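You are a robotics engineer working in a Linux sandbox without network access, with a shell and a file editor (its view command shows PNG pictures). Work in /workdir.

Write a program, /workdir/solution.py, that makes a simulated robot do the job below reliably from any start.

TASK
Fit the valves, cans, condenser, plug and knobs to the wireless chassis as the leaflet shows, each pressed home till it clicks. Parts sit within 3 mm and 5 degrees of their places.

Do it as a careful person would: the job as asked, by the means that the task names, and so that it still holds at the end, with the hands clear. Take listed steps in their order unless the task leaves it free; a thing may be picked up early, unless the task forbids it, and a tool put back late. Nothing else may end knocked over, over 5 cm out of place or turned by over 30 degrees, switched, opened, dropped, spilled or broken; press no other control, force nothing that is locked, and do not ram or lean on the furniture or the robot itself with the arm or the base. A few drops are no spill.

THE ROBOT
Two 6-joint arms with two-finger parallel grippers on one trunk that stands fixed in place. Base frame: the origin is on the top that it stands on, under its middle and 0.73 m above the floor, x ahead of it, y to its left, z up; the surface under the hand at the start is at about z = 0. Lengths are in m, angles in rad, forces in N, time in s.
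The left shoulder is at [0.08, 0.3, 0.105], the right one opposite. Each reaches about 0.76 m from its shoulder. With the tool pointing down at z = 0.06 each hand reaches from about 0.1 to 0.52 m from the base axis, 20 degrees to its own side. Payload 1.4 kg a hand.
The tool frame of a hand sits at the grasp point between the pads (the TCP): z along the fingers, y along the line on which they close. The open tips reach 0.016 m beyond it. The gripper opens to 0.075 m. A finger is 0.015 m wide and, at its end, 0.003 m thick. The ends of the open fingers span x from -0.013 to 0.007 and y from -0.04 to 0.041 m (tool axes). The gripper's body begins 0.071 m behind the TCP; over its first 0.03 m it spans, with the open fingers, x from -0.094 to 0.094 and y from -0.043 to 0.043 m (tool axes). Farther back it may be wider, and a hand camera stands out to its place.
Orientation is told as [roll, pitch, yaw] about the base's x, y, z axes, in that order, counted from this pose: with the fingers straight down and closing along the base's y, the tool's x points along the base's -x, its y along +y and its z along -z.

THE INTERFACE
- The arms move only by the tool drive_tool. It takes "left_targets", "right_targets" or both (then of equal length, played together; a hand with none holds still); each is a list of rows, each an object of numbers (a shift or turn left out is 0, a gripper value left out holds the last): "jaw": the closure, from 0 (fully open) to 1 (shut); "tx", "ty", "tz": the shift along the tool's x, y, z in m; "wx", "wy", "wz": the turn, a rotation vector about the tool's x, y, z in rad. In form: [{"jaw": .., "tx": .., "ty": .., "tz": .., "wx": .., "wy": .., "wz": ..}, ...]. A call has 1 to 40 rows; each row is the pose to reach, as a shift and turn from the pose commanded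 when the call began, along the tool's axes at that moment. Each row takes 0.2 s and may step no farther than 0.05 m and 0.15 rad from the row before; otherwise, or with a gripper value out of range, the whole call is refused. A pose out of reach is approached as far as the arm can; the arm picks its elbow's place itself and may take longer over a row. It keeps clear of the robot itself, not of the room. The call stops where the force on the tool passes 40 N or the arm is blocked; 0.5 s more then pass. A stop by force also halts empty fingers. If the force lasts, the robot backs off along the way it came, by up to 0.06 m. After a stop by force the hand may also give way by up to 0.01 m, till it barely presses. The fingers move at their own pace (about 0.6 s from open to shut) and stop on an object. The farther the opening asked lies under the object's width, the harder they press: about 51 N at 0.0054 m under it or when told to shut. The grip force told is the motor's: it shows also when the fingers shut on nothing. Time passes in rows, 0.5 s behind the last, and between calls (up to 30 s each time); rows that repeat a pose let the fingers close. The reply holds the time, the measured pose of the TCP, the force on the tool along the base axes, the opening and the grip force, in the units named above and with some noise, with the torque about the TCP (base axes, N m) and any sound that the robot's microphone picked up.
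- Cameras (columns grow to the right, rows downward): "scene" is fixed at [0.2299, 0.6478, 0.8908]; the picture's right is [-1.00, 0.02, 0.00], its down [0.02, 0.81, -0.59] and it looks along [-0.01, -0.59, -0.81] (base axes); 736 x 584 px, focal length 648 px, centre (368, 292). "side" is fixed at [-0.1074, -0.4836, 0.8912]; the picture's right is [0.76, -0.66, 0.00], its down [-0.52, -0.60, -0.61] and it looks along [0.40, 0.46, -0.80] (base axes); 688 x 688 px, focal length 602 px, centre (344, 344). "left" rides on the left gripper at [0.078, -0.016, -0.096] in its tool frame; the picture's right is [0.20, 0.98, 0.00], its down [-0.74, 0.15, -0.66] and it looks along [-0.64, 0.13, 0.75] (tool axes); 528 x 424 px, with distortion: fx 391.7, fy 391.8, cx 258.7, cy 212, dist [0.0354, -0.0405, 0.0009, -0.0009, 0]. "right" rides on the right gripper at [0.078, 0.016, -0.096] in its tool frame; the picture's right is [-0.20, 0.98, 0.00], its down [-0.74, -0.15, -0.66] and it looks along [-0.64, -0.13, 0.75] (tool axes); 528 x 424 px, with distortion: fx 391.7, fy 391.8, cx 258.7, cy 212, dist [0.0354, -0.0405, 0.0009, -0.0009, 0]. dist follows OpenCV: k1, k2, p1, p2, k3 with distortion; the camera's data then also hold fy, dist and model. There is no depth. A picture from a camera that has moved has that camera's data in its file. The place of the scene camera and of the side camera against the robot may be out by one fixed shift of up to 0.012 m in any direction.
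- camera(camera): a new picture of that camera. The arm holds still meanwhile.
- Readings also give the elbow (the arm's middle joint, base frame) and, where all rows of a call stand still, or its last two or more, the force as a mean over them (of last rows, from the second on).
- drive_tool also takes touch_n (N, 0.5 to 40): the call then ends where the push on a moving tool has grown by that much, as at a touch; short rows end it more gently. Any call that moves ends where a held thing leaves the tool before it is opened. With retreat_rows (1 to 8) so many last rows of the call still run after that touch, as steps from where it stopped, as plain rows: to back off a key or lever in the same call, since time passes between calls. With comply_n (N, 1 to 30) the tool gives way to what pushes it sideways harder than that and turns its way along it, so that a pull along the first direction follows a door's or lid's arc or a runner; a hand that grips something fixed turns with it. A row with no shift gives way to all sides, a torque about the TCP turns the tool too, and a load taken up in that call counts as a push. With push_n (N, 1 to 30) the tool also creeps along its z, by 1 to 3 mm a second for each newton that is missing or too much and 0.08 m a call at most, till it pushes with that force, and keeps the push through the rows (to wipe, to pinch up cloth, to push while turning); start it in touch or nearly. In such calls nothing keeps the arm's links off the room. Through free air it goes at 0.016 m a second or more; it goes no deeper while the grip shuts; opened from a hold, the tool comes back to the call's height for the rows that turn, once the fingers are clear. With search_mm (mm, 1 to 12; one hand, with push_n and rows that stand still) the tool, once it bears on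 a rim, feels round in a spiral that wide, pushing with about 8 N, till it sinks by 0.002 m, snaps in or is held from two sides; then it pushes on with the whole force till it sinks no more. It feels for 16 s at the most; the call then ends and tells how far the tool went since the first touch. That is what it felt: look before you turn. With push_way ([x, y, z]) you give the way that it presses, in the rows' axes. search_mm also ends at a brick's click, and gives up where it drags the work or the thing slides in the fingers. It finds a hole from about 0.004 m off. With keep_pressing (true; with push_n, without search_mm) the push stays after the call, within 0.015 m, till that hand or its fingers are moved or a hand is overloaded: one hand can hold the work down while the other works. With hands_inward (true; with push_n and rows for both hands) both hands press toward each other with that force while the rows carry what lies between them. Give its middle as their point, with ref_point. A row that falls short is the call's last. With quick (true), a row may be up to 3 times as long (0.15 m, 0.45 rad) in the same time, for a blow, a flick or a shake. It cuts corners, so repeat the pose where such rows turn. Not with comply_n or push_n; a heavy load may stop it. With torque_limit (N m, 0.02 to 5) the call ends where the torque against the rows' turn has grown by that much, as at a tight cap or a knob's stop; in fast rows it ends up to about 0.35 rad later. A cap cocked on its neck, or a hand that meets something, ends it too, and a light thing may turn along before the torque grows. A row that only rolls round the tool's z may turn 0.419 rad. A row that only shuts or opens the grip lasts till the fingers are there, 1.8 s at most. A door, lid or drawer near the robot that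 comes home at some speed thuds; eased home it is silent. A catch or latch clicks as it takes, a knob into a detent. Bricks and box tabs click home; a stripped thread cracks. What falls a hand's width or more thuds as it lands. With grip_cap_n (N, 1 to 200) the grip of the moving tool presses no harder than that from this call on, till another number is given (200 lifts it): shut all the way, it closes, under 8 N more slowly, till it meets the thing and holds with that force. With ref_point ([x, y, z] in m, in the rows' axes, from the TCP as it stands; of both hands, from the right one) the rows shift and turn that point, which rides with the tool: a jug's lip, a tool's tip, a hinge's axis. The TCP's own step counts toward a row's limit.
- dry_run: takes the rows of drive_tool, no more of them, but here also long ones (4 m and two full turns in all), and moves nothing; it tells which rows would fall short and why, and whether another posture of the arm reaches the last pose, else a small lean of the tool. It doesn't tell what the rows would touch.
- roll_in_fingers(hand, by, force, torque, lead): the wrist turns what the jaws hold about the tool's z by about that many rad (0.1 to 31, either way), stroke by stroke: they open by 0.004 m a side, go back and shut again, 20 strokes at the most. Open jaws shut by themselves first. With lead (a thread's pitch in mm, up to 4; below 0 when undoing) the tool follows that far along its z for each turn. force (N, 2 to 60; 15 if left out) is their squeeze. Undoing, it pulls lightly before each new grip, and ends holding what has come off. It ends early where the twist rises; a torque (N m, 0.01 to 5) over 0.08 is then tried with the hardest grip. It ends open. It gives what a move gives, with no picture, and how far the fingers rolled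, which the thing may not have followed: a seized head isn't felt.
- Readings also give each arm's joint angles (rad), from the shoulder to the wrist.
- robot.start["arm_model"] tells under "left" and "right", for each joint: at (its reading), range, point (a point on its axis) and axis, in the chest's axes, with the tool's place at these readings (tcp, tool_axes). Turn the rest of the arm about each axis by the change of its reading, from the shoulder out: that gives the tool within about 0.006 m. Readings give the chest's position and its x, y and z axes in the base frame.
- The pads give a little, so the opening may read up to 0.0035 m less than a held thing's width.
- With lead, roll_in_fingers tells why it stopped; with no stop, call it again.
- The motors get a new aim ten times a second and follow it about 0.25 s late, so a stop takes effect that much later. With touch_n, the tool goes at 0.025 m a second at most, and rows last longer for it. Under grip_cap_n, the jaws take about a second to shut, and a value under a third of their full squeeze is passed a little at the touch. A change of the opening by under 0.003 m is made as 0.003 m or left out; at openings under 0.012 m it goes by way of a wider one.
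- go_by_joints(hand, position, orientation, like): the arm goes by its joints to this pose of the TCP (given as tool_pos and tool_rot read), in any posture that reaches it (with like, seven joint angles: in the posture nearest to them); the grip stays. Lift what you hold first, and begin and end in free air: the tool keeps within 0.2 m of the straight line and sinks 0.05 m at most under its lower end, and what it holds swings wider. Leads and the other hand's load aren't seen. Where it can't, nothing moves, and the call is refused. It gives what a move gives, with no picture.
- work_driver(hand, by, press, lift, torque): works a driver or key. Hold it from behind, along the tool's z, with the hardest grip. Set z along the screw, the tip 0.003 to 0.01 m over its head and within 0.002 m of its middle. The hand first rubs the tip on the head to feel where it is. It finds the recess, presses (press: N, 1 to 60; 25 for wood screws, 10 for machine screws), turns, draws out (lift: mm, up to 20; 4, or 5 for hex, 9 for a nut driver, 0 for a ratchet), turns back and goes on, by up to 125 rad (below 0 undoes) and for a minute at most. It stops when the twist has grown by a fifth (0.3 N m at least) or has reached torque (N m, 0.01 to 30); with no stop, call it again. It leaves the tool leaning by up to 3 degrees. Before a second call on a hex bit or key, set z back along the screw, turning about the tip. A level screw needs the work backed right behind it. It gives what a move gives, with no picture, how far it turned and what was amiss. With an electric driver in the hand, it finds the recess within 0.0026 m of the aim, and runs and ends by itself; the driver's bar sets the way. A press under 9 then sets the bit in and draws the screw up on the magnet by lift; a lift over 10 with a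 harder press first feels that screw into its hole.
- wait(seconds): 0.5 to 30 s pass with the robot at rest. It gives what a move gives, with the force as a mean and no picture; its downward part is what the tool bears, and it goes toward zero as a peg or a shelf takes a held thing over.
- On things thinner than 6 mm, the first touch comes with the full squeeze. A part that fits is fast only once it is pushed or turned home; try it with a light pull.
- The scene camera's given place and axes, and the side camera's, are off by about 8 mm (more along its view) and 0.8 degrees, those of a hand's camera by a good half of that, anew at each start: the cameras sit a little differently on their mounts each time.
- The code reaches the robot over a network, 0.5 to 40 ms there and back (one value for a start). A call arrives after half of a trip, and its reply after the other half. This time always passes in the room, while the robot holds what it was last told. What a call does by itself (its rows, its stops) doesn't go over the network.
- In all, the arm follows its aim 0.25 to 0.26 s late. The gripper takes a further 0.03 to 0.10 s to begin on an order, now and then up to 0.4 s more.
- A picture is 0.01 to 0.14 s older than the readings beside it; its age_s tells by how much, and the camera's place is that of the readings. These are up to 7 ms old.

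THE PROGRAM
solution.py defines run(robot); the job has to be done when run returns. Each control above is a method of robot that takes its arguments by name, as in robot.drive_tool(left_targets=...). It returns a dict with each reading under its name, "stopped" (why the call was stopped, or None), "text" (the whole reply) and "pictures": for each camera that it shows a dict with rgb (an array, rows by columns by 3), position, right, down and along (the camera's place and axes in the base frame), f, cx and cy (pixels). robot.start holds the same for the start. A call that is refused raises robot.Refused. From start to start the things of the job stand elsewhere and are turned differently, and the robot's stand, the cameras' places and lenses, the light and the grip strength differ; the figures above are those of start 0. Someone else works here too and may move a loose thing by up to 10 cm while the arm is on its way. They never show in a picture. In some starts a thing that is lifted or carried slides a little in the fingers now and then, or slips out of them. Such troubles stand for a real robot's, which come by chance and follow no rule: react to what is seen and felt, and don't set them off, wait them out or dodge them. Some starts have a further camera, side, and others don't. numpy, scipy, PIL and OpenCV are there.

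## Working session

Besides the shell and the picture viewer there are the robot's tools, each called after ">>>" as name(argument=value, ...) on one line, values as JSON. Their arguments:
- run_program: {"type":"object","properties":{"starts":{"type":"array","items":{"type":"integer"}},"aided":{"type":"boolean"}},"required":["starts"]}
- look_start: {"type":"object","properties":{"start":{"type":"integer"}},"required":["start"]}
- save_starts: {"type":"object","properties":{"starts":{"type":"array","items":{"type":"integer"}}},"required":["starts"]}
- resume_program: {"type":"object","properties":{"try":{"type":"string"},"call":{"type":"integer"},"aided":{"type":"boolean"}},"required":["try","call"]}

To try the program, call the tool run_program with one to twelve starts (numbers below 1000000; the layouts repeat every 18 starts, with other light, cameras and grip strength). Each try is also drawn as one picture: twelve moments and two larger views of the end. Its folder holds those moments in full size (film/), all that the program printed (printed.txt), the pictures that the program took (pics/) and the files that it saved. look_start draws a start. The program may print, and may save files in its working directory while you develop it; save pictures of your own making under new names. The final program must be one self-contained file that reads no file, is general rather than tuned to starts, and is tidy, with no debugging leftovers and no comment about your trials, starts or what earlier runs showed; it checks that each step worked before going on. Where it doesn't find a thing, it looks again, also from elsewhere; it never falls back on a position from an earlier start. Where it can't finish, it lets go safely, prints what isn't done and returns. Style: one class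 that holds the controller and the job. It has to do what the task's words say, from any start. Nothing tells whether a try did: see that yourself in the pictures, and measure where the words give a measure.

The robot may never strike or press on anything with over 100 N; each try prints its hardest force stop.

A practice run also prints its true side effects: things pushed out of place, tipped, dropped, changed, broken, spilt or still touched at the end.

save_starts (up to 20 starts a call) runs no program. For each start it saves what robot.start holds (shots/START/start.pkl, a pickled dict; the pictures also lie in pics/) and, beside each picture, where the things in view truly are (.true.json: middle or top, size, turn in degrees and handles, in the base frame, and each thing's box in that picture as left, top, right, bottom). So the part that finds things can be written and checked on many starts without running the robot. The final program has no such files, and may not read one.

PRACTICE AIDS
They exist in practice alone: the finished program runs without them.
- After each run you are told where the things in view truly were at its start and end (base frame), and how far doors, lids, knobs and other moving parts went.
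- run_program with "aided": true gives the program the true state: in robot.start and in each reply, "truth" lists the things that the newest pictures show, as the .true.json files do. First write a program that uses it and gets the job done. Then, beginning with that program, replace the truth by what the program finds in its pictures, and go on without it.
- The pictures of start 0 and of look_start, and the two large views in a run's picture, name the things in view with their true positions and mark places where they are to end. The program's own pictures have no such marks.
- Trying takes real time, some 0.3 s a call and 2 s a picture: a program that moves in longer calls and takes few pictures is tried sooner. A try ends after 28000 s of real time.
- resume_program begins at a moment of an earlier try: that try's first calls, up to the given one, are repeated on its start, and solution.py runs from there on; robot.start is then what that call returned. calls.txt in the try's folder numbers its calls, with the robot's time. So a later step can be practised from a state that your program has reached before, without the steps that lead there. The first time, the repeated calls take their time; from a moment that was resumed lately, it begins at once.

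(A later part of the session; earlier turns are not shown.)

>>> run_program(starts=[58,61,68,69,72,73,74,75,78,81,82,88], aided=true)

```text
start 58: the program ran to its end; ended at 1693 s after 1020 calls; force stops 0; side effects: none; picture: runs/034_start58/film.png
truly, at the start (base frame, m): wireless chassis middle [0.296, 0.018, 0.04], turned 13.0 degrees; red valve middle [0.414, 0.385, 0.016], turned 111.0 degrees; gold valve middle [0.431, 0.241, 0.053], turned -88.0 degrees; grey valve middle [0.333, 0.348, 0.025], turned -73.0 degrees; slim glass valve middle [0.198, 0.319, 0.014], turned 175.0 degrees; fat glass valve middle [0.382, 0.213, 0.03], turned 41.0 degrees; screening can middle [0.324, -0.202, 0.029], turned -109.0 degrees; screening can middle [0.463, -0.331, 0.025], turned 37.0 degrees; blue condenser middle [0.475, -0.271, 0.02], turned -32.0 degrees; brown knob middle [0.447, -0.204, 0.02], turned 139.0 degrees; cream knob middle [0.34, -0.255, 0.02], turned -90.0 degrees; brown knob middle [0.294, -0.333, 0.02], turned -27.0 degrees; black voltage plug middle [0.24, -0.217, 0.017], turned 61.0 degrees; valve board middle [0.355, 0.28, 0.01], turned -88.0 degrees; knob board middle [0.34, -0.275, 0.011], turned -90.0 degrees; checked cloth middle [0.329, 0.477, 0.022], its own corners [[0.297, 0.388, 0.001], [0.412, 0.454, 0.001], [0.427, 0.48, 0.001], [0.192, 0.529, 0.001]], 28% lying open
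truly, at the end (base frame, m): wireless chassis middle [0.296, 0.018, 0.04], turned 13.0 degrees; red valve middle [0.179, -0.008, 0.081], turned -94.0 degrees; gold valve middle [0.237, 0.005, 0.085], turned -136.0 degrees; grey valve middle [0.296, 0.018, 0.076], turned 138.0 degrees; slim glass valve middle [0.355, 0.032, 0.086], turned -48.0 degrees; fat glass valve middle [0.413, 0.044, 0.082], turned 117.0 degrees; screening can middle [0.17, 0.054, 0.066], turned -153.0 degrees; screening can middle [0.238, 0.07, 0.066], turned -139.0 degrees; blue condenser middle [0.307, 0.085, 0.07], turned -34.0 degrees; brown knob middle [0.349, -0.036, 0.056], turned -31.0 degrees; cream knob middle [0.276, -0.052, 0.056], turned 177.0 degrees; brown knob middle [0.203, -0.069, 0.056], turned -136.0 degrees; black voltage plug middle [0.422, -0.019, 0.056], turned 13.0 degrees; yellow shirt middle [0.317, -0.479, 0.024], its own corners (two of the hem, then the upper outer ends) [[0.221, -0.466, 0.005], [0.403, -0.391, 0.003], [0.36, -0.454, 0.008], [0.323, -0.534, 0.003]], the middle of its top edge [0.293, -0.413, 0.001], 20% lying open; checked cloth middle [0.33, 0.477, 0.021], its own corners [[0.299, 0.387, 0.001], [0.413, 0.454, 0.001], [0.429, 0.483, 0.001], [0.192, 0.529, 0.002]], 28% lying open; knob board middle [0.34, -0.275, 0.011], turned -90.0 degrees
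Trouble: stopped in row 9 (left hand): the held thing left the tool; the commanded pose is now the measured one.
All parts are fitted.

start 61: the program ran to its end; ended at 1834 s after 1179 calls; force stops 2, the hardest at 40 N; side effects: none; picture: runs/034_start61/film.png
truly, at the start (base frame, m): wireless chassis middle [0.308, -0.009, 0.04], turned -165.0 degrees; red valve middle [0.352, 0.317, 0.025], turned -99.0 degrees; gold valve middle [0.41, 0.236, 0.053], turned -90.0 degrees; grey valve middle [0.41, 0.32, 0.044], turned -90.0 degrees; slim glass valve middle [0.303, 0.217, 0.024], turned -3.0 degrees; fat glass valve middle [0.229, 0.252, 0.03], turned -26.0 degrees; screening can middle [0.419, -0.182, 0.028], turned 135.0 degrees; screening can middle [0.418, -0.329, 0.029], turned 179.0 degrees; blue condenser middle [0.477, -0.34, 0.02], turned -49.0 degrees; brown knob middle [0.219, -0.261, 0.015], turned 85.0 degrees; cream knob middle [0.303, -0.19, 0.02], turned 159.0 degrees; brown knob middle [0.265, -0.305, 0.02], turned -90.0 degrees; black voltage plug middle [0.374, -0.337, 0.017], turned -172.0 degrees; valve board middle [0.335, 0.278, 0.01], turned -90.0 degrees; knob board middle [0.34, -0.275, 0.011], turned -90.0 degrees; checked cloth middle [0.329, 0.477, 0.022], its own corners [[0.297, 0.388, 0.001], [0.413, 0.452, 0.001], [0.427, 0.48, 0.001], [0.192, 0.529, 0.001]], 28% lying open
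truly, at the end (base frame, m): wireless chassis middle [0.308, -0.009, 0.04], turned -165.0 degrees; red valve middle [0.425, 0.023, 0.081], turned -105.0 degrees; gold valve middle [0.366, 0.007, 0.085], turned -105.0 degrees; grey valve middle [0.308, -0.009, 0.076], turned -135.0 degrees; slim glass valve middle [0.25, -0.024, 0.086], turned 120.0 degrees; fat glass valve middle [0.193, -0.04, 0.082], turned -152.0 degrees; screening can middle [0.435, -0.04, 0.066], turned 90.0 degrees; screening can middle [0.368, -0.058, 0.066], turned -91.0 degrees; blue condenser middle [0.3, -0.076, 0.07], turned -129.0 degrees; brown knob middle [0.253, 0.042, 0.056], turned -96.0 degrees; cream knob middle [0.325, 0.062, 0.056], turned -128.0 degrees; brown knob middle [0.398, 0.081, 0.056], turned -137.0 degrees; black voltage plug middle [0.18, 0.023, 0.056], turned -165.0 degrees; yellow shirt middle [0.317, -0.479, 0.024], its own corners (two of the hem, then the upper outer ends) [[0.221, -0.466, 0.005], [0.403, -0.391, 0.003], [0.36, -0.454, 0.008], [0.323, -0.534, 0.003]], the middle of its top edge [0.293, -0.413, 0.001], 20% lying open; checked cloth middle [0.329, 0.477, 0.022], its own corners [[0.297, 0.388, 0.001], [0.413, 0.452, 0.001], [0.427, 0.48, 0.001], [0.192, 0.529, 0.001]], 28% lying open; knob board middle [0.34, -0.275, 0.011], turned -90.0 degrees
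Trouble: stopped in row 8 (left hand): the held thing left the tool; the commanded pose is now the measured one.
Trouble: the fat glass valve didn't click.
Trouble: the fat glass valve didn't click.
All parts are fitted.

start 68: the program ran to its end; ended at 2537 s after 1621 calls; force stops 0; side effects: none; picture: runs/034_start68/film.png
truly, at the start (base frame, m): wireless chassis middle [0.32, 0.044, 0.04], turned 175.0 degrees; red valve middle [0.256, 0.295, 0.049], turned -81.0 degrees; gold valve middle [0.31, 0.323, 0.027], turned -135.0 degrees; grey valve middle [0.368, 0.213, 0.025], turned -42.0 degrees; slim glass valve middle [0.431, 0.347, 0.025], turned 107.0 degrees; fat glass valve middle [0.336, 0.266, 0.05], turned -81.0 degrees; screening can middle [0.415, -0.213, 0.036], turned -90.0 degrees; screening can middle [0.469, -0.297, 0.024], turned 35.0 degrees; blue condenser middle [0.415, -0.337, 0.04], turned -90.0 degrees; brown knob middle [0.225, -0.175, 0.016], turned -63.0 degrees; cream knob middle [0.348, -0.187, 0.02], turned -108.0 degrees; brown knob middle [0.247, -0.284, 0.02], turned -87.0 degrees; black voltage plug middle [0.313, -0.356, 0.017], turned -150.0 degrees; valve board middle [0.336, 0.266, 0.01], turned -81.0 degrees; knob board middle [0.34, -0.275, 0.011], turned -90.0 degrees; checked cloth middle [0.329, 0.477, 0.022], its own corners [[0.297, 0.388, 0.001], [0.413, 0.452, 0.001], [0.427, 0.48, 0.001], [0.192, 0.529, 0.001]], 28% lying open
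truly, at the end (base frame, m): wireless chassis middle [0.32, 0.044, 0.04], turned 175.0 degrees; red valve middle [0.44, 0.034, 0.081], turned -88.0 degrees; gold valve middle [0.38, 0.039, 0.085], turned 84.0 degrees; grey valve middle [0.32, 0.044, 0.076], turned -63.0 degrees; slim glass valve middle [0.26, 0.045, 0.087], turned 13.0 degrees; fat glass valve middle [0.199, 0.054, 0.082], turned -102.0 degrees; screening can middle [0.429, -0.028, 0.066], turned 30.0 degrees; screening can middle [0.36, -0.023, 0.066], turned 87.0 degrees; blue condenser middle [0.29, -0.017, 0.07], turned 71.0 degrees; brown knob middle [0.285, 0.111, 0.056], turned -139.0 degrees; cream knob middle [0.36, 0.105, 0.056], turned -157.0 degrees; brown knob middle [0.435, 0.099, 0.056], turned -96.0 degrees; black voltage plug middle [0.21, 0.117, 0.056], turned 175.0 degrees; yellow shirt middle [0.317, -0.479, 0.024], its own corners (two of the hem, then the upper outer ends) [[0.221, -0.466, 0.005], [0.403, -0.391, 0.003], [0.36, -0.454, 0.008], [0.323, -0.534, 0.003]], the middle of its top edge [0.293, -0.413, 0.002], 20% lying open; checked cloth middle [0.329, 0.477, 0.022], its own corners [[0.297, 0.388, 0.001], [0.413, 0.452, 0.001], [0.427, 0.48, 0.001], [0.192, 0.529, 0.001]], 28% lying open; knob board middle [0.34, -0.275, 0.011], turned -90.0 degrees
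Trouble: the grip on the brown knob is wrong.
Trouble: the grip on the brown knob is wrong.
Trouble: the grip on the brown knob is wrong.
Trouble: the grip on the brown knob is wrong.
Trouble: the brown knob didn't click.
Trouble: the brown knob didn't click.
Trouble: the brown knob didn't click.
All parts are fitted.

start 69: the program ran to its end; ended at 1613 s after 973 calls; force stops 1, the hardest at 40 N; side effects: none; picture: runs/034_start69/film.png
truly, at the start (base frame, m): wireless chassis middle [0.33, -0.045, 0.04], turned -90.0 degrees; red valve middle [0.321, 0.298, 0.026], turned -172.0 degrees; gold valve middle [0.357, 0.155, 0.027], turned -112.0 degrees; grey valve middle [0.415, 0.262, 0.044], turned -90.0 degrees; slim glass valve middle [0.187, 0.179, 0.015], turned -172.0 degrees; fat glass valve middle [0.487, 0.154, 0.02], turned 0.0 degrees; screening can middle [0.415, -0.263, 0.036], turned -90.0 degrees; screening can middle [0.437, -0.324, 0.029], turned -52.0 degrees; blue condenser middle [0.512, -0.361, 0.015], turned -136.0 degrees; brown knob middle [0.292, -0.408, 0.02], turned -11.0 degrees; cream knob middle [0.349, -0.241, 0.02], turned -16.0 degrees; brown knob middle [0.265, -0.355, 0.02], turned -90.0 degrees; black voltage plug middle [0.238, -0.263, 0.017], turned -57.0 degrees; knob board middle [0.34, -0.325, 0.011], turned -90.0 degrees; valve board middle [0.34, 0.22, 0.01], turned -90.0 degrees; checked cloth middle [0.329, 0.427, 0.022], its own corners [[0.297, 0.338, 0.001], [0.413, 0.402, 0.001], [0.427, 0.43, 0.001], [0.192, 0.479, 0.001]], 28% lying open
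truly, at the end (base frame, m): wireless chassis middle [0.33, -0.045, 0.04], turned -90.0 degrees; red valve middle [0.33, 0.075, 0.081], turned -160.0 degrees; gold valve middle [0.33, 0.015, 0.085], turned 165.0 degrees; grey valve middle [0.33, -0.046, 0.076], turned -168.0 degrees; slim glass valve middle [0.33, -0.105, 0.086], turned 27.0 degrees; fat glass valve middle [0.33, -0.165, 0.082], turned -80.0 degrees; screening can middle [0.393, 0.0, 0.066], turned -91.0 degrees; screening can middle [0.393, 0.07, 0.066], turned -2.0 degrees; blue condenser middle [0.393, -0.07, 0.07], turned 175.0 degrees; brown knob middle [0.266, 0.065, 0.056], turned 64.0 degrees; cream knob middle [0.266, -0.01, 0.056], turned 162.0 degrees; brown knob middle [0.266, -0.085, 0.056], turned 44.0 degrees; black voltage plug middle [0.266, -0.16, 0.056], turned 90.0 degrees; checked cloth middle [0.329, 0.427, 0.022], its own corners [[0.297, 0.338, 0.001], [0.413, 0.402, 0.001], [0.427, 0.43, 0.001], [0.192, 0.479, 0.001]], 28% lying open; yellow shirt middle [0.317, -0.529, 0.024], its own corners (two of the hem, then the upper outer ends) [[0.221, -0.516, 0.005], [0.403, -0.441, 0.003], [0.36, -0.504, 0.008], [0.323, -0.584, 0.003]], the middle of its top edge [0.293, -0.463, 0.001], 20% lying open; knob board middle [0.34, -0.325, 0.011], turned -90.0 degrees
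All parts are fitted.

start 72: the program ran to its end; ended at 1603 s after 954 calls; force stops 0; side effects: none; picture: runs/034_start72/film.png
truly, at the start (base frame, m): wireless chassis middle [0.33, 0.005, 0.04], turned -90.0 degrees; red valve middle [0.143, 0.346, 0.016], turned 139.0 degrees; gold valve middle [0.366, 0.211, 0.027], turned 35.0 degrees; grey valve middle [0.429, 0.383, 0.015], turned 86.0 degrees; slim glass valve middle [0.286, 0.193, 0.024], turned 128.0 degrees; fat glass valve middle [0.327, 0.369, 0.02], turned 83.0 degrees; screening can middle [0.413, -0.188, 0.029], turned 137.0 degrees; screening can middle [0.563, -0.345, 0.019], turned 152.0 degrees; blue condenser middle [0.415, -0.337, 0.04], turned -90.0 degrees; brown knob middle [0.263, -0.352, 0.02], turned 45.0 degrees; cream knob middle [0.303, -0.2, 0.02], turned -92.0 degrees; brown knob middle [0.243, -0.27, 0.02], turned -9.0 degrees; black voltage plug middle [0.342, -0.284, 0.017], turned -73.0 degrees; valve board middle [0.34, 0.27, 0.01], turned -90.0 degrees; knob board middle [0.34, -0.275, 0.011], turned -90.0 degrees; checked cloth middle [0.33, 0.477, 0.022], its own corners [[0.297, 0.388, 0.001], [0.413, 0.452, 0.001], [0.427, 0.48, 0.001], [0.192, 0.529, 0.001]], 28% lying open
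truly, at the end (base frame, m): wireless chassis middle [0.33, 0.005, 0.04], turned -90.0 degrees; red valve middle [0.331, 0.126, 0.081], turned 70.0 degrees; gold valve middle [0.33, 0.065, 0.085], turned 133.0 degrees; grey valve middle [0.33, 0.005, 0.076], turned 1.0 degrees; slim glass valve middle [0.331, -0.055, 0.086], turned -63.0 degrees; fat glass valve middle [0.33, -0.115, 0.082], turned 80.0 degrees; screening can middle [0.393, 0.05, 0.066], turned 56.0 degrees; blue condenser middle [0.393, -0.02, 0.07], turned -121.0 degrees; brown knob middle [0.266, -0.035, 0.056], turned -136.0 degrees; cream knob middle [0.266, 0.04, 0.056], turned 57.0 degrees; brown knob middle [0.266, 0.115, 0.056], turned 50.0 degrees; black voltage plug middle [0.266, -0.11, 0.056], turned -90.0 degrees; yellow shirt middle [0.317, -0.479, 0.024], its own corners (two of the hem, then the upper outer ends) [[0.221, -0.466, 0.005], [0.403, -0.391, 0.003], [0.36, -0.454, 0.008], [0.323, -0.534, 0.003]], the middle of its top edge [0.293, -0.413, 0.001], 20% lying open; checked cloth middle [0.33, 0.477, 0.022], its own corners [[0.297, 0.388, 0.001], [0.413, 0.452, 0.001], [0.427, 0.48, 0.001], [0.192, 0.529, 0.001]], 28% lying open; knob board middle [0.34, -0.275, 0.011], turned -90.0 degrees; valve board middle [0.34, 0.27, 0.01], turned -90.0 degrees
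All parts are fitted.

start 73: the program ran to its end; ended at 1497 s after 911 calls; force stops 1, the hardest at 40 N; side effects: none; picture: runs/034_start73/film.png
truly, at the start (base frame, m): wireless chassis middle [0.26, 0.02, 0.04], turned -91.0 degrees; red valve middle [0.362, 0.31, 0.025], turned 89.0 degrees; gold valve middle [0.415, 0.228, 0.053], turned -90.0 degrees; grey valve middle [0.415, 0.312, 0.044], turned -90.0 degrees; slim glass valve middle [0.265, 0.228, 0.054], turned -90.0 degrees; fat glass valve middle [0.315, 0.375, 0.02], turned 91.0 degrees; screening can middle [0.415, -0.213, 0.036], turned -90.0 degrees; screening can middle [0.493, -0.335, 0.019], turned -67.0 degrees; blue condenser middle [0.39, -0.342, 0.025], turned 31.0 degrees; brown knob middle [0.263, -0.351, 0.02], turned 10.0 degrees; cream knob middle [0.332, -0.171, 0.017], turned 128.0 degrees; brown knob middle [0.337, -0.278, 0.02], turned -117.0 degrees; black voltage plug middle [0.458, -0.367, 0.014], turned 139.0 degrees; valve board middle [0.34, 0.27, 0.01], turned -90.0 degrees; knob board middle [0.34, -0.275, 0.011], turned -90.0 degrees; checked cloth middle [0.329, 0.478, 0.022], its own corners [[0.297, 0.389, 0.001], [0.413, 0.452, 0.001], [0.427, 0.479, 0.001], [0.192, 0.529, 0.001]], 28% lying open
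truly, at the end (base frame, m): wireless chassis middle [0.26, 0.02, 0.04], turned -91.0 degrees; red valve middle [0.261, 0.14, 0.081], turned 133.0 degrees; gold valve middle [0.261, 0.08, 0.085], turned -15.0 degrees; grey valve middle [0.26, 0.02, 0.076], turned -63.0 degrees; slim glass valve middle [0.259, -0.04, 0.086], turned -16.0 degrees; fat glass valve middle [0.259, -0.1, 0.082], turned 148.0 degrees; screening can middle [0.324, 0.134, 0.066], turned -151.0 degrees; screening can middle [0.323, 0.064, 0.066], turned -105.0 degrees; blue condenser middle [0.323, -0.006, 0.07], turned 59.0 degrees; brown knob middle [0.197, 0.131, 0.056], turned 10.0 degrees; cream knob middle [0.196, 0.056, 0.056], turned 1.0 degrees; brown knob middle [0.196, -0.019, 0.056], turned -104.0 degrees; black voltage plug middle [0.195, -0.094, 0.056], turned 89.0 degrees; checked cloth middle [0.329, 0.478, 0.022], its own corners [[0.297, 0.389, 0.001], [0.413, 0.452, 0.001], [0.427, 0.479, 0.001], [0.192, 0.529, 0.001]], 28% lying open; yellow shirt middle [0.317, -0.479, 0.024], its own corners (two of the hem, then the upper outer ends) [[0.221, -0.466, 0.005], [0.403, -0.391, 0.003], [0.36, -0.454, 0.008], [0.323, -0.534, 0.003]], the middle of its top edge [0.293, -0.413, 0.001], 20% lying open; valve board middle [0.34, 0.27, 0.01], turned -90.0 degrees
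All parts are fitted.

start 74: the program ran to its end; ended at 1598 s after 995 calls; force stops 0; side effects: none; picture: runs/034_start74/film.png
truly, at the start (base frame, m): wireless chassis middle [0.33, 0.005, 0.04], turned -90.0 degrees; red valve middle [0.288, 0.332, 0.025], turned -77.0 degrees; gold valve middle [0.433, 0.232, 0.053], turned -84.0 degrees; grey valve middle [0.424, 0.315, 0.044], turned -84.0 degrees; slim glass valve middle [0.374, 0.19, 0.024], turned 60.0 degrees; fat glass valve middle [0.353, 0.337, 0.03], turned 175.0 degrees; screening can middle [0.388, -0.164, 0.019], turned 91.0 degrees; screening can middle [0.415, -0.275, 0.036], turned -90.0 degrees; blue condenser middle [0.404, -0.327, 0.025], turned 146.0 degrees; brown knob middle [0.22, -0.238, 0.016], turned 47.0 degrees; cream knob middle [0.355, -0.249, 0.02], turned -173.0 degrees; brown knob middle [0.32, -0.306, 0.02], turned -123.0 degrees; black voltage plug middle [0.275, -0.352, 0.017], turned -37.0 degrees; valve board middle [0.354, 0.265, 0.01], turned -84.0 degrees; knob board middle [0.34, -0.275, 0.011], turned -90.0 degrees; checked cloth middle [0.329, 0.477, 0.022], its own corners [[0.297, 0.388, 0.001], [0.413, 0.452, 0.001], [0.427, 0.48, 0.001], [0.192, 0.529, 0.001]], 28% lying open
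truly, at the end (base frame, m): wireless chassis middle [0.33, 0.005, 0.04], turned -90.0 degrees; red valve middle [0.33, 0.125, 0.081], turned -167.0 degrees; gold valve middle [0.33, 0.065, 0.085], turned -23.0 degrees; grey valve middle [0.33, 0.005, 0.076], turned -13.0 degrees; slim glass valve middle [0.331, -0.055, 0.086], turned -178.0 degrees; fat glass valve middle [0.33, -0.115, 0.082], turned -178.0 degrees; screening can middle [0.393, 0.12, 0.066], turned -142.0 degrees; screening can middle [0.393, 0.05, 0.066], turned -106.0 degrees; blue condenser middle [0.393, -0.02, 0.07], turned -19.0 degrees; brown knob middle [0.266, -0.035, 0.056], turned 173.0 degrees; cream knob middle [0.266, 0.04, 0.056], turned 66.0 degrees; brown knob middle [0.266, 0.115, 0.056], turned -49.0 degrees; black voltage plug middle [0.266, -0.11, 0.056], turned 90.0 degrees; yellow shirt middle [0.317, -0.479, 0.024], its own corners (two of the hem, then the upper outer ends) [[0.221, -0.466, 0.005], [0.403, -0.391, 0.003], [0.36, -0.454, 0.008], [0.323, -0.534, 0.003]], the middle of its top edge [0.293, -0.413, 0.001], 20% lying open; checked cloth middle [0.329, 0.477, 0.022], its own corners [[0.297, 0.388, 0.001], [0.413, 0.452, 0.001], [0.427, 0.48, 0.001], [0.192, 0.529, 0.001]], 28% lying open; knob board middle [0.34, -0.276, 0.011], turned -90.0 degrees
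All parts are fitted.

start 75: the program ran to its end; ended at 1651 s after 994 calls; force stops 0; side effects: none; picture: runs/034_start75/film.png
truly, at the start (base frame, m): wireless chassis middle [0.31, 0.01, 0.04], turned 153.0 degrees; red valve middle [0.204, 0.354, 0.015], turned 120.0 degrees; gold valve middle [0.415, 0.228, 0.053], turned -90.0 degrees; grey valve middle [0.415, 0.312, 0.044], turned -90.0 degrees; slim glass valve middle [0.308, 0.193, 0.025], turned 101.0 degrees; fat glass valve middle [0.34, 0.27, 0.05], turned -90.0 degrees; screening can middle [0.426, -0.183, 0.029], turned -38.0 degrees; screening can middle [0.392, -0.295, 0.029], turned -34.0 degrees; blue condenser middle [0.475, -0.33, 0.02], turned 1.0 degrees; brown knob middle [0.265, -0.225, 0.02], turned -90.0 degrees; cream knob middle [0.33, -0.186, 0.02], turned 26.0 degrees; brown knob middle [0.253, -0.29, 0.02], turned 88.0 degrees; black voltage plug middle [0.272, -0.173, 0.01], turned 180.0 degrees; valve board middle [0.34, 0.27, 0.01], turned -90.0 degrees; knob board middle [0.34, -0.275, 0.011], turned -90.0 degrees; checked cloth middle [0.329, 0.477, 0.022], its own corners [[0.297, 0.388, 0.001], [0.413, 0.452, 0.001], [0.427, 0.48, 0.001], [0.192, 0.529, 0.001]], 28% lying open
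truly, at the end (base frame, m): wireless chassis middle [0.31, 0.01, 0.04], turned 153.0 degrees; red valve middle [0.417, -0.044, 0.081], turned 93.0 degrees; gold valve middle [0.364, -0.017, 0.085], turned -55.0 degrees; grey valve middle [0.31, 0.01, 0.076], turned 145.0 degrees; slim glass valve middle [0.257, 0.037, 0.086], turned 102.0 degrees; fat glass valve middle [0.203, 0.064, 0.082], turned 147.0 degrees; screening can middle [0.322, -0.066, 0.066], turned -101.0 degrees; screening can middle [0.385, -0.098, 0.066], turned 4.0 degrees; blue condenser middle [0.259, -0.035, 0.07], turned -57.0 degrees; brown knob middle [0.437, 0.018, 0.056], turned -131.0 degrees; cream knob middle [0.37, 0.051, 0.056], turned -75.0 degrees; brown knob middle [0.303, 0.085, 0.056], turned 137.0 degrees; black voltage plug middle [0.236, 0.119, 0.056], turned 153.0 degrees; checked cloth middle [0.329, 0.477, 0.022], its own corners [[0.297, 0.388, 0.001], [0.413, 0.452, 0.001], [0.427, 0.48, 0.001], [0.192, 0.529, 0.001]], 28% lying open; yellow shirt middle [0.317, -0.479, 0.024], its own corners (two of the hem, then the upper outer ends) [[0.221, -0.466, 0.005], [0.403, -0.391, 0.003], [0.36, -0.454, 0.008], [0.323, -0.534, 0.003]], the middle of its top edge [0.293, -0.413, 0.001], 20% lying open; valve board middle [0.34, 0.27, 0.01], turned -90.0 degrees
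All parts are fitted.

start 78: the program ran to its end; ended at 1885 s after 1141 calls; force stops 2, the hardest at 40 N; side effects: none; picture: runs/034_start78/film.png
truly, at the start (base frame, m): wireless chassis middle [0.373, 0.011, 0.04], turned -92.0 degrees; red valve middle [0.233, 0.357, 0.02], turned -170.0 degrees; gold valve middle [0.337, 0.327, 0.027], turned -31.0 degrees; grey valve middle [0.433, 0.31, 0.044], turned -93.0 degrees; slim glass valve middle [0.279, 0.235, 0.054], turned -93.0 degrees; fat glass valve middle [0.369, 0.229, 0.029], turned -102.0 degrees; screening can middle [0.405, -0.189, 0.029], turned -56.0 degrees; screening can middle [0.415, -0.275, 0.036], turned -90.0 degrees; blue condenser middle [0.475, -0.254, 0.015], turned -89.0 degrees; brown knob middle [0.268, -0.167, 0.013], turned -178.0 degrees; cream knob middle [0.316, -0.229, 0.02], turned -113.0 degrees; brown knob middle [0.265, -0.305, 0.02], turned -90.0 degrees; black voltage plug middle [0.312, -0.348, 0.017], turned 75.0 degrees; valve board middle [0.356, 0.272, 0.01], turned -93.0 degrees; knob board middle [0.34, -0.275, 0.011], turned -90.0 degrees; checked cloth middle [0.329, 0.477, 0.022], its own corners [[0.297, 0.388, 0.001], [0.413, 0.452, 0.001], [0.427, 0.48, 0.001], [0.192, 0.529, 0.001]], 28% lying open
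truly, at the end (base frame, m): wireless chassis middle [0.373, 0.011, 0.04], turned -92.0 degrees; red valve middle [0.377, 0.131, 0.081], turned 115.0 degrees; gold valve middle [0.375, 0.071, 0.085], turned 165.0 degrees; grey valve middle [0.373, 0.011, 0.076], turned -79.0 degrees; slim glass valve middle [0.371, -0.049, 0.086], turned -7.0 degrees; fat glass valve middle [0.369, -0.109, 0.082], turned 89.0 degrees; screening can middle [0.437, 0.054, 0.066], turned -5.0 degrees; screening can middle [0.44, 0.124, 0.066], turned -80.0 degrees; blue condenser middle [0.435, -0.016, 0.07], turned 27.0 degrees; brown knob middle [0.312, 0.123, 0.056], turned 84.0 degrees; cream knob middle [0.31, 0.048, 0.056], turned 117.0 degrees; brown knob middle [0.308, -0.027, 0.056], turned -32.0 degrees; black voltage plug middle [0.305, -0.102, 0.056], turned -92.0 degrees; yellow shirt middle [0.317, -0.479, 0.024], its own corners (two of the hem, then the upper outer ends) [[0.221, -0.466, 0.005], [0.403, -0.391, 0.003], [0.36, -0.454, 0.008], [0.323, -0.534, 0.003]], the middle of its top edge [0.293, -0.413, 0.001], 20% lying open; checked cloth middle [0.329, 0.477, 0.022], its own corners [[0.297, 0.388, 0.001], [0.413, 0.452, 0.001], [0.427, 0.48, 0.001], [0.192, 0.529, 0.001]], 28% lying open; knob board middle [0.34, -0.275, 0.011], turned -90.0 degrees
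Trouble: stopped in row 9 (right hand): the held thing left the tool; the commanded pose is now the measured one.
All parts are fitted.

start 81: the program ran to its end; ended at 2436 s after 1287 calls; force stops 0; side effects: none; picture: runs/034_start81/film.png
truly, at the start (base frame, m): wireless chassis middle [0.33, -0.045, 0.04], turned -90.0 degrees; red valve middle [0.266, 0.264, 0.049], turned -91.0 degrees; gold valve middle [0.414, 0.178, 0.053], turned -91.0 degrees; grey valve middle [0.416, 0.262, 0.044], turned -91.0 degrees; slim glass valve middle [0.309, 0.198, 0.025], turned 24.0 degrees; fat glass valve middle [0.331, 0.294, 0.03], turned -33.0 degrees; screening can middle [0.429, -0.225, 0.029], turned 72.0 degrees; screening can middle [0.548, -0.427, 0.019], turned 143.0 degrees; blue condenser middle [0.382, -0.389, 0.025], turned 169.0 degrees; brown knob middle [0.258, -0.243, 0.02], turned -54.0 degrees; cream knob middle [0.337, -0.285, 0.02], turned 133.0 degrees; brown knob middle [0.288, -0.345, 0.02], turned -149.0 degrees; black voltage plug middle [0.223, -0.371, 0.01], turned -90.0 degrees; knob board middle [0.34, -0.325, 0.011], turned -90.0 degrees; valve board middle [0.34, 0.221, 0.01], turned -91.0 degrees; checked cloth middle [0.329, 0.427, 0.022], its own corners [[0.297, 0.338, 0.001], [0.413, 0.402, 0.001], [0.427, 0.43, 0.001], [0.192, 0.479, 0.001]], 28% lying open
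truly, at the end (base frame, m): wireless chassis middle [0.33, -0.045, 0.04], turned -90.0 degrees; red valve middle [0.33, 0.075, 0.081], turned -91.0 degrees; gold valve middle [0.33, 0.015, 0.085], turned -107.0 degrees; grey valve middle [0.33, -0.045, 0.076], turned -32.0 degrees; slim glass valve middle [0.33, -0.105, 0.086], turned 143.0 degrees; fat glass valve middle [0.33, -0.165, 0.082], turned -165.0 degrees; screening can middle [0.393, 0.07, 0.066], turned -125.0 degrees; screening can middle [0.393, 0.0, 0.066], turned -154.0 degrees; blue condenser middle [0.393, -0.07, 0.07], turned -89.0 degrees; brown knob middle [0.266, -0.085, 0.056], turned 155.0 degrees; cream knob middle [0.266, -0.01, 0.056], turned 27.0 degrees; brown knob middle [0.266, 0.065, 0.056], turned -121.0 degrees; black voltage plug middle [0.266, -0.16, 0.056], turned 90.0 degrees; checked cloth middle [0.329, 0.427, 0.022], its own corners [[0.297, 0.338, 0.001], [0.413, 0.402, 0.001], [0.427, 0.43, 0.001], [0.192, 0.479, 0.001]], 28% lying open; yellow shirt middle [0.317, -0.529, 0.024], its own corners (two of the hem, then the upper outer ends) [[0.221, -0.516, 0.005], [0.403, -0.441, 0.003], [0.36, -0.504, 0.008], [0.323, -0.584, 0.003]], the middle of its top edge [0.293, -0.463, 0.001], 20% lying open; knob board middle [0.34, -0.325, 0.011], turned -90.0 degrees
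Trouble: stopped in row 6 (right hand): the held thing left the tool; the commanded pose is now the measured one.
Trouble: the can wasn't found.
All parts are fitted.

start 82: the program ran to its end; ended at 2613 s after 1428 calls; force stops 0; side effects: none; picture: runs/034_start82/film.png
truly, at the start (base frame, m): wireless chassis middle [0.274, 0.106, 0.04], turned -93.0 degrees; red valve middle [0.273, 0.275, 0.016], turned -90.0 degrees; gold valve middle [0.32, 0.468, 0.021], turned 69.0 degrees; grey valve middle [0.415, 0.412, 0.044], turned -90.0 degrees; slim glass valve middle [0.218, 0.385, 0.021], turned 98.0 degrees; fat glass valve middle [0.357, 0.339, 0.03], turned 103.0 degrees; screening can middle [0.321, -0.098, 0.029], turned 126.0 degrees; screening can middle [0.444, -0.181, 0.029], turned 141.0 degrees; blue condenser middle [0.378, -0.236, 0.025], turned 174.0 degrees; brown knob middle [0.24, -0.093, 0.02], turned 162.0 degrees; cream knob middle [0.391, -0.106, 0.02], turned 139.0 degrees; brown knob middle [0.285, -0.222, 0.02], turned 139.0 degrees; black voltage plug middle [0.297, -0.265, 0.017], turned -5.0 degrees; valve board middle [0.34, 0.37, 0.01], turned -90.0 degrees; yellow shirt middle [0.317, -0.379, 0.024], its own corners (two of the hem, then the upper outer ends) [[0.221, -0.366, 0.005], [0.403, -0.291, 0.003], [0.36, -0.354, 0.008], [0.323, -0.434, 0.003]], the middle of its top edge [0.293, -0.313, 0.001], 20% lying open; knob board middle [0.34, -0.175, 0.011], turned -90.0 degrees
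truly, at the end (base frame, m): wireless chassis middle [0.274, 0.106, 0.04], turned -93.0 degrees; red valve middle [0.281, 0.226, 0.081], turned -65.0 degrees; gold valve middle [0.278, 0.166, 0.085], turned 57.0 degrees; grey valve middle [0.274, 0.106, 0.076], turned -138.0 degrees; slim glass valve middle [0.27, 0.046, 0.086], turned -97.0 degrees; fat glass valve middle [0.267, -0.014, 0.082], turned 37.0 degrees; screening can middle [0.34, 0.147, 0.066], turned 37.0 degrees; screening can middle [0.344, 0.217, 0.066], turned -168.0 degrees; blue condenser middle [0.335, 0.077, 0.07], turned -164.0 degrees; brown knob middle [0.217, 0.22, 0.056], turned -51.0 degrees; cream knob middle [0.212, 0.145, 0.056], turned 180.0 degrees; brown knob middle [0.208, 0.07, 0.056], turned -47.0 degrees; black voltage plug middle [0.203, -0.005, 0.056], turned 87.0 degrees; yellow shirt middle [0.318, -0.379, 0.024], its own corners (two of the hem, then the upper outer ends) [[0.221, -0.366, 0.005], [0.403, -0.291, 0.003], [0.36, -0.354, 0.008], [0.323, -0.434, 0.003]], the middle of its top edge [0.293, -0.313, 0.001], 20% lying open; valve board middle [0.34, 0.37, 0.01], turned -90.0 degrees; checked cloth middle [0.33, 0.578, 0.022], its own corners [[0.298, 0.488, 0.001], [0.413, 0.552, 0.001], [0.427, 0.579, 0.001], [0.192, 0.629, 0.001]], 28% lying open
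Trouble: the fingers didn't get round the can.
Trouble: a pose was out of reach.
Trouble: a pose was out of reach.
Trouble: a pose was out of reach.
Trouble: a pose was out of reach.
Trouble: a pose was out of reach.
All parts are fitted.

start 88: the program ran to its end; ended at 1595 s after 967 calls; force stops 1, the hardest at 40 N; side effects: none; picture: runs/034_start88/film.png
truly, at the start (base frame, m): wireless chassis middle [0.304, 0.002, 0.04], turned 16.0 degrees; red valve middle [0.168, 0.124, 0.016], turned 49.0 degrees; gold valve middle [0.415, 0.228, 0.053], turned -90.0 degrees; grey valve middle [0.314, 0.338, 0.025], turned -144.0 degrees; slim glass valve middle [0.341, 0.196, 0.024], turned 7.0 degrees; fat glass valve middle [0.34, 0.27, 0.05], turned -90.0 degrees; screening can middle [0.445, -0.196, 0.029], turned 77.0 degrees; screening can middle [0.372, -0.272, 0.029], turned 10.0 degrees; blue condenser middle [0.534, -0.388, 0.015], turned 138.0 degrees; brown knob middle [0.241, -0.358, 0.02], turned -92.0 degrees; cream knob middle [0.283, -0.232, 0.02], turned -93.0 degrees; brown knob middle [0.248, -0.31, 0.02], turned 24.0 degrees; black voltage plug middle [0.397, -0.348, 0.017], turned 46.0 degrees; valve board middle [0.34, 0.27, 0.01], turned -90.0 degrees; knob board middle [0.34, -0.275, 0.011], turned -90.0 degrees; checked cloth middle [0.329, 0.477, 0.022], its own corners [[0.297, 0.388, 0.001], [0.413, 0.452, 0.001], [0.427, 0.48, 0.001], [0.192, 0.529, 0.001]], 28% lying open
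truly, at the end (base frame, m): wireless chassis middle [0.304, 0.002, 0.04], turned 16.0 degrees; red valve middle [0.189, -0.031, 0.081], turned 126.0 degrees; gold valve middle [0.246, -0.015, 0.085], turned -82.0 degrees; grey valve middle [0.304, 0.003, 0.076], turned 92.0 degrees; slim glass valve middle [0.361, 0.019, 0.086], turned 77.0 degrees; fat glass valve middle [0.419, 0.035, 0.082], turned -30.0 degrees; screening can middle [0.176, 0.03, 0.066], turned 167.0 degrees; screening can middle [0.243, 0.05, 0.066], turned 41.0 degrees; blue condenser middle [0.31, 0.069, 0.07], turned -179.0 degrees; brown knob middle [0.216, -0.09, 0.056], turned 178.0 degrees; cream knob middle [0.288, -0.069, 0.056], turned -125.0 degrees; brown knob middle [0.36, -0.048, 0.056], turned -52.0 degrees; black voltage plug middle [0.432, -0.027, 0.056], turned 16.0 degrees; yellow shirt middle [0.317, -0.479, 0.024], its own corners (two of the hem, then the upper outer ends) [[0.221, -0.466, 0.005], [0.403, -0.391, 0.003], [0.36, -0.454, 0.008], [0.323, -0.534, 0.003]], the middle of its top edge [0.293, -0.413, 0.001], 20% lying open; checked cloth middle [0.329, 0.477, 0.022], its own corners [[0.297, 0.388, 0.001], [0.413, 0.452, 0.001], [0.427, 0.48, 0.001], [0.192, 0.529, 0.001]], 28% lying open; valve board middle [0.34, 0.27, 0.01], turned -90.0 degrees
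All parts are fitted.
```

```bash
cd /workdir && python3 off/sum.py 034 2>&1 | cut -c1-260 | head -80; wc -l src/*.py
```

```text
== 034_start58 1693.2  2069 c807  END [] MB 307 
  * 986.1 ('stopped in row 9 : the held thing left the tool; ') drive:1051 < slide:1210 < pick:1820 < work_on:2056
  * 989.1 LOSE slim glass valve left
  * 995.9 SEEK slim glass valve
  F 21 21 18 21 21 24 24 21 24 24 21 21 | lowerings 000111111211
== 034_start61 1833.8  2341 c935  END [] MB 297 
  1199.7 fat r c0.0 s6 rest 9.4/10,9.5/10,9.6/10,9.6/10,9.8/10,9.6/10 F- FAIL
  1290.4 fat r c0.3 s-9 rest 11.8/10,11.7/10,11.7/10,11.5/10,12.0/10,11.5/10 F- FAIL
  * 1099.0 ('stopped in row 8 : the held thing left the tool; ') drive:1051 < follow:1123 < travel:1112 < pass_on:1828 < work_on:2064
  * 1102.0 LOSE fat glass valve left
  * 1105.0 SEEK fat glass valve
  * 1285.9 ("the fat glass valve didn't click") put_in:2005 < work_on:2060
  * 1364.1 ("the fat glass valve didn't click") put_in:2005 < work_on:2060
  F 18 21 21 ? 21 24 21 - - ? 27 24 18 21 | lowerings 00011116612111
== 034_start68 2536.5  3333 c1321  END [] MB 296 
  1400.9 brown knob l c2.0 s40 rest 5.3/7,5.1/7,12.5/13,1.2/1 F27 tilt 0.9/0 off 0.8
  1998.8 brown knob l c0.1 s22 rest 4.9/15,5.7/15,4.3/14,8.2/18,14.7/24,8.1/17 F- FAIL
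  2158.4 brown knob l c4.1 s-10 rest 14.1/18,14.2/18,14.1/18,13.8/18,14.0/18,13.8/18 F- FAIL
  2248.6 brown knob l c1.7 s-18 rest 13.5/18,13.5/18,13.4/18,13.3/18,13.5/18,13.3/18 F- FAIL
  * 1193.2 SET_ASIDE plug
  * 1727.5 ('the grip on the brown knob is wrong') take:1790 < pass_on:1830 < work_on:2064
  * 1782.8 ('the grip on the brown knob is wrong') take:1790 < pass_on:1830 < work_on:2064
  * 1822.9 ('the grip on the brown knob is wrong') take:1790 < pass_on:1830 < work_on:2064
  * 1829.9 SET_ASIDE brown knob
  * 1900.5 ('the grip on the brown knob is wrong') take:1790 < pick:1819 < work_on:2056
  * 2153.7 ("the brown knob didn't click") put_in:2005 < work_on:2060
  * 2244.2 ("the brown knob didn't click") put_in:2005 < work_on:2060
  * 2331.2 ("the brown knob didn't click") put_in:2005 < work_on:2060
  * 2335.7 SET_ASIDE brown knob
  * 2367.9 LOSE brown knob None
  * 2367.9 SEEK brown knob
  F 21 24 21 24 24 24 24 21 21 27 27 - - - 24 | lowerings 000111112416661
== 034_start69 1613.4  2104 c770  END [] MB 291 
  F 18 21 24 ? 24 24 24 24 21 21 18 21 | lowerings 000111111112
== 034_start72 1602.7  2063 c755  END [] MB 306 
  F 21 24 21 24 24 24 24 24 24 21 24 21 | lowerings 000111111111
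== 034_start73 1497.4  2010 c716  END [] MB 289 
  F 21 21 21 ? 24 24 24 24 24 24 21 24 | lowerings 000111111211
== 034_start74 1598.0  1991 c797  END [] MB 305 
  F 21 21 24 24 24 24 21 24 24 21 21 18 | lowerings 000111112111
== 034_start75 1650.8  2045 c788  END [] MB 293 
  * 518.6 LOSE condenser None
  * 518.6 SEEK condenser
  F 18 24 21 21 24 24 21 24 27 18 21 24 | lowerings 000111111112
== 034_start78 1885.2  2364 c902  END [] MB 301 
  1107.8 slim l c0.3 s31 rest 7.1/7,7.3/8,7.4/8,6.3/7 F24 tilt 1.6/1 off 0.1
  1284.2 fat r c0.1 s7 rest 6.9/7,7.2/7,7.1/7 F? tilt 1.5/0 off 0.2
  1813.5 brown knob r c0.6 s0 rest 12.9/13,12.9/13,1.0/1 F21 tilt 0.9/0 off 0.4
  * 300.0 ('stopped in row 9 : the held thing left the tool; ') drive:1051 < slide:1210 < pick:1820 < work_on:2056
  * 303.0 LOSE can right
  * 324.7 SEEK can
  * 1373.3 LOSE plug None
  * 1373.3 SEEK plug
  F 24 21 24 ? 21 24 24 ? 21 24 24 21 | lowerings 000111431113
== 034_start81 2435.7  2604 c977  END [] MB 312 
  * 449.6 SEEK can
  * 683.9 ('stopped in row 6 : the held thing left the tool; ') drive:1051 < slide:1210 < back_out:1147 < pick:1821 < work_on:2056
  * 687.0 LOSE can right
  * 690.3 SEEK can
  * 989.4 ("the can wasn't found") seek:1537 < work_on:2051
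  * 1007.1 SEEK can
  F 21 18 18 24 24 21 24 24 18 21 24 21 | lowerings 000111111111
== 034_start82 2613.4  2898 c1126  END [] MB 312 
  2208.2 plug l c0.5 s20 rest 10.0/10,9.4/9,7.9/8 F24 tilt 0.4/0 off 1.2
  * 311.9 ("the fingers didn't get round the can") take:1787 < pick:1819 < work_on:2056
  *   !! 787.2 ['right hand out of reach, approached as far as the arm can: row 4 (row 4: the arm would meet the other arm; short by 0
  * 788.7 ('a pose was out of reach') drive:1051 < slide:1210 < take:1781 < pick:1819 < work_on:2056
  *   !! 850.0 ['right hand out of reach, approached as far as the arm can: row 2 (row 2: the arm would meet the other arm; short by 0
  * 851.5 ('a pose was out of reach') drive:1051 < slide:1210 < take:1781 < pick:1819 < work_on:2056
  *   !! 907.5 ["left hand out of reach, approached as far as the arm can: row 4 (row 4: the arm would meet the robot's body; short by
  * 909.0 ('a pose was out of reach') drive:1051 < slide:1210 < take:1783 < pick:1819 < work_on:2056
  *   !! 962.2 ["left hand out of reach, approached as far as the arm can: row 4 (row 4: the arm would meet the robot's body; short by
  * 963.7 ('a pose was out of reach') drive:1051 < slide:1210 < take:1783 < pick:1819 < work_on:2056
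  *   !! 1017.6 ["left hand out of reach, approached as far as the arm can: row 4 (row 4: the arm would meet the robot's body; short b
  * 1019.1 ('a pose was out of reach') drive:1051 < slide:1210 < take:1783 < pick:1819 < work_on:2056
  * 1024.8 SEEK red valve
  * 1301.4 SET_ASIDE red valve
  * 1363.1 SET_ASIDE red valve
  * 1421.3 SET_ASIDE red valve
  * 1644.5 SET_ASIDE gold valve
   442 src/a_base.py
   184 src/b_vision.py
   162 src/b_wfind.py
    93 src/b_xgrips.py
   332 src/c_motion.py
   372 src/d_scene.py
   168 src/e_plan.py
   352 src/f_job.py
     4 src/z_run.py
  2109 total
```

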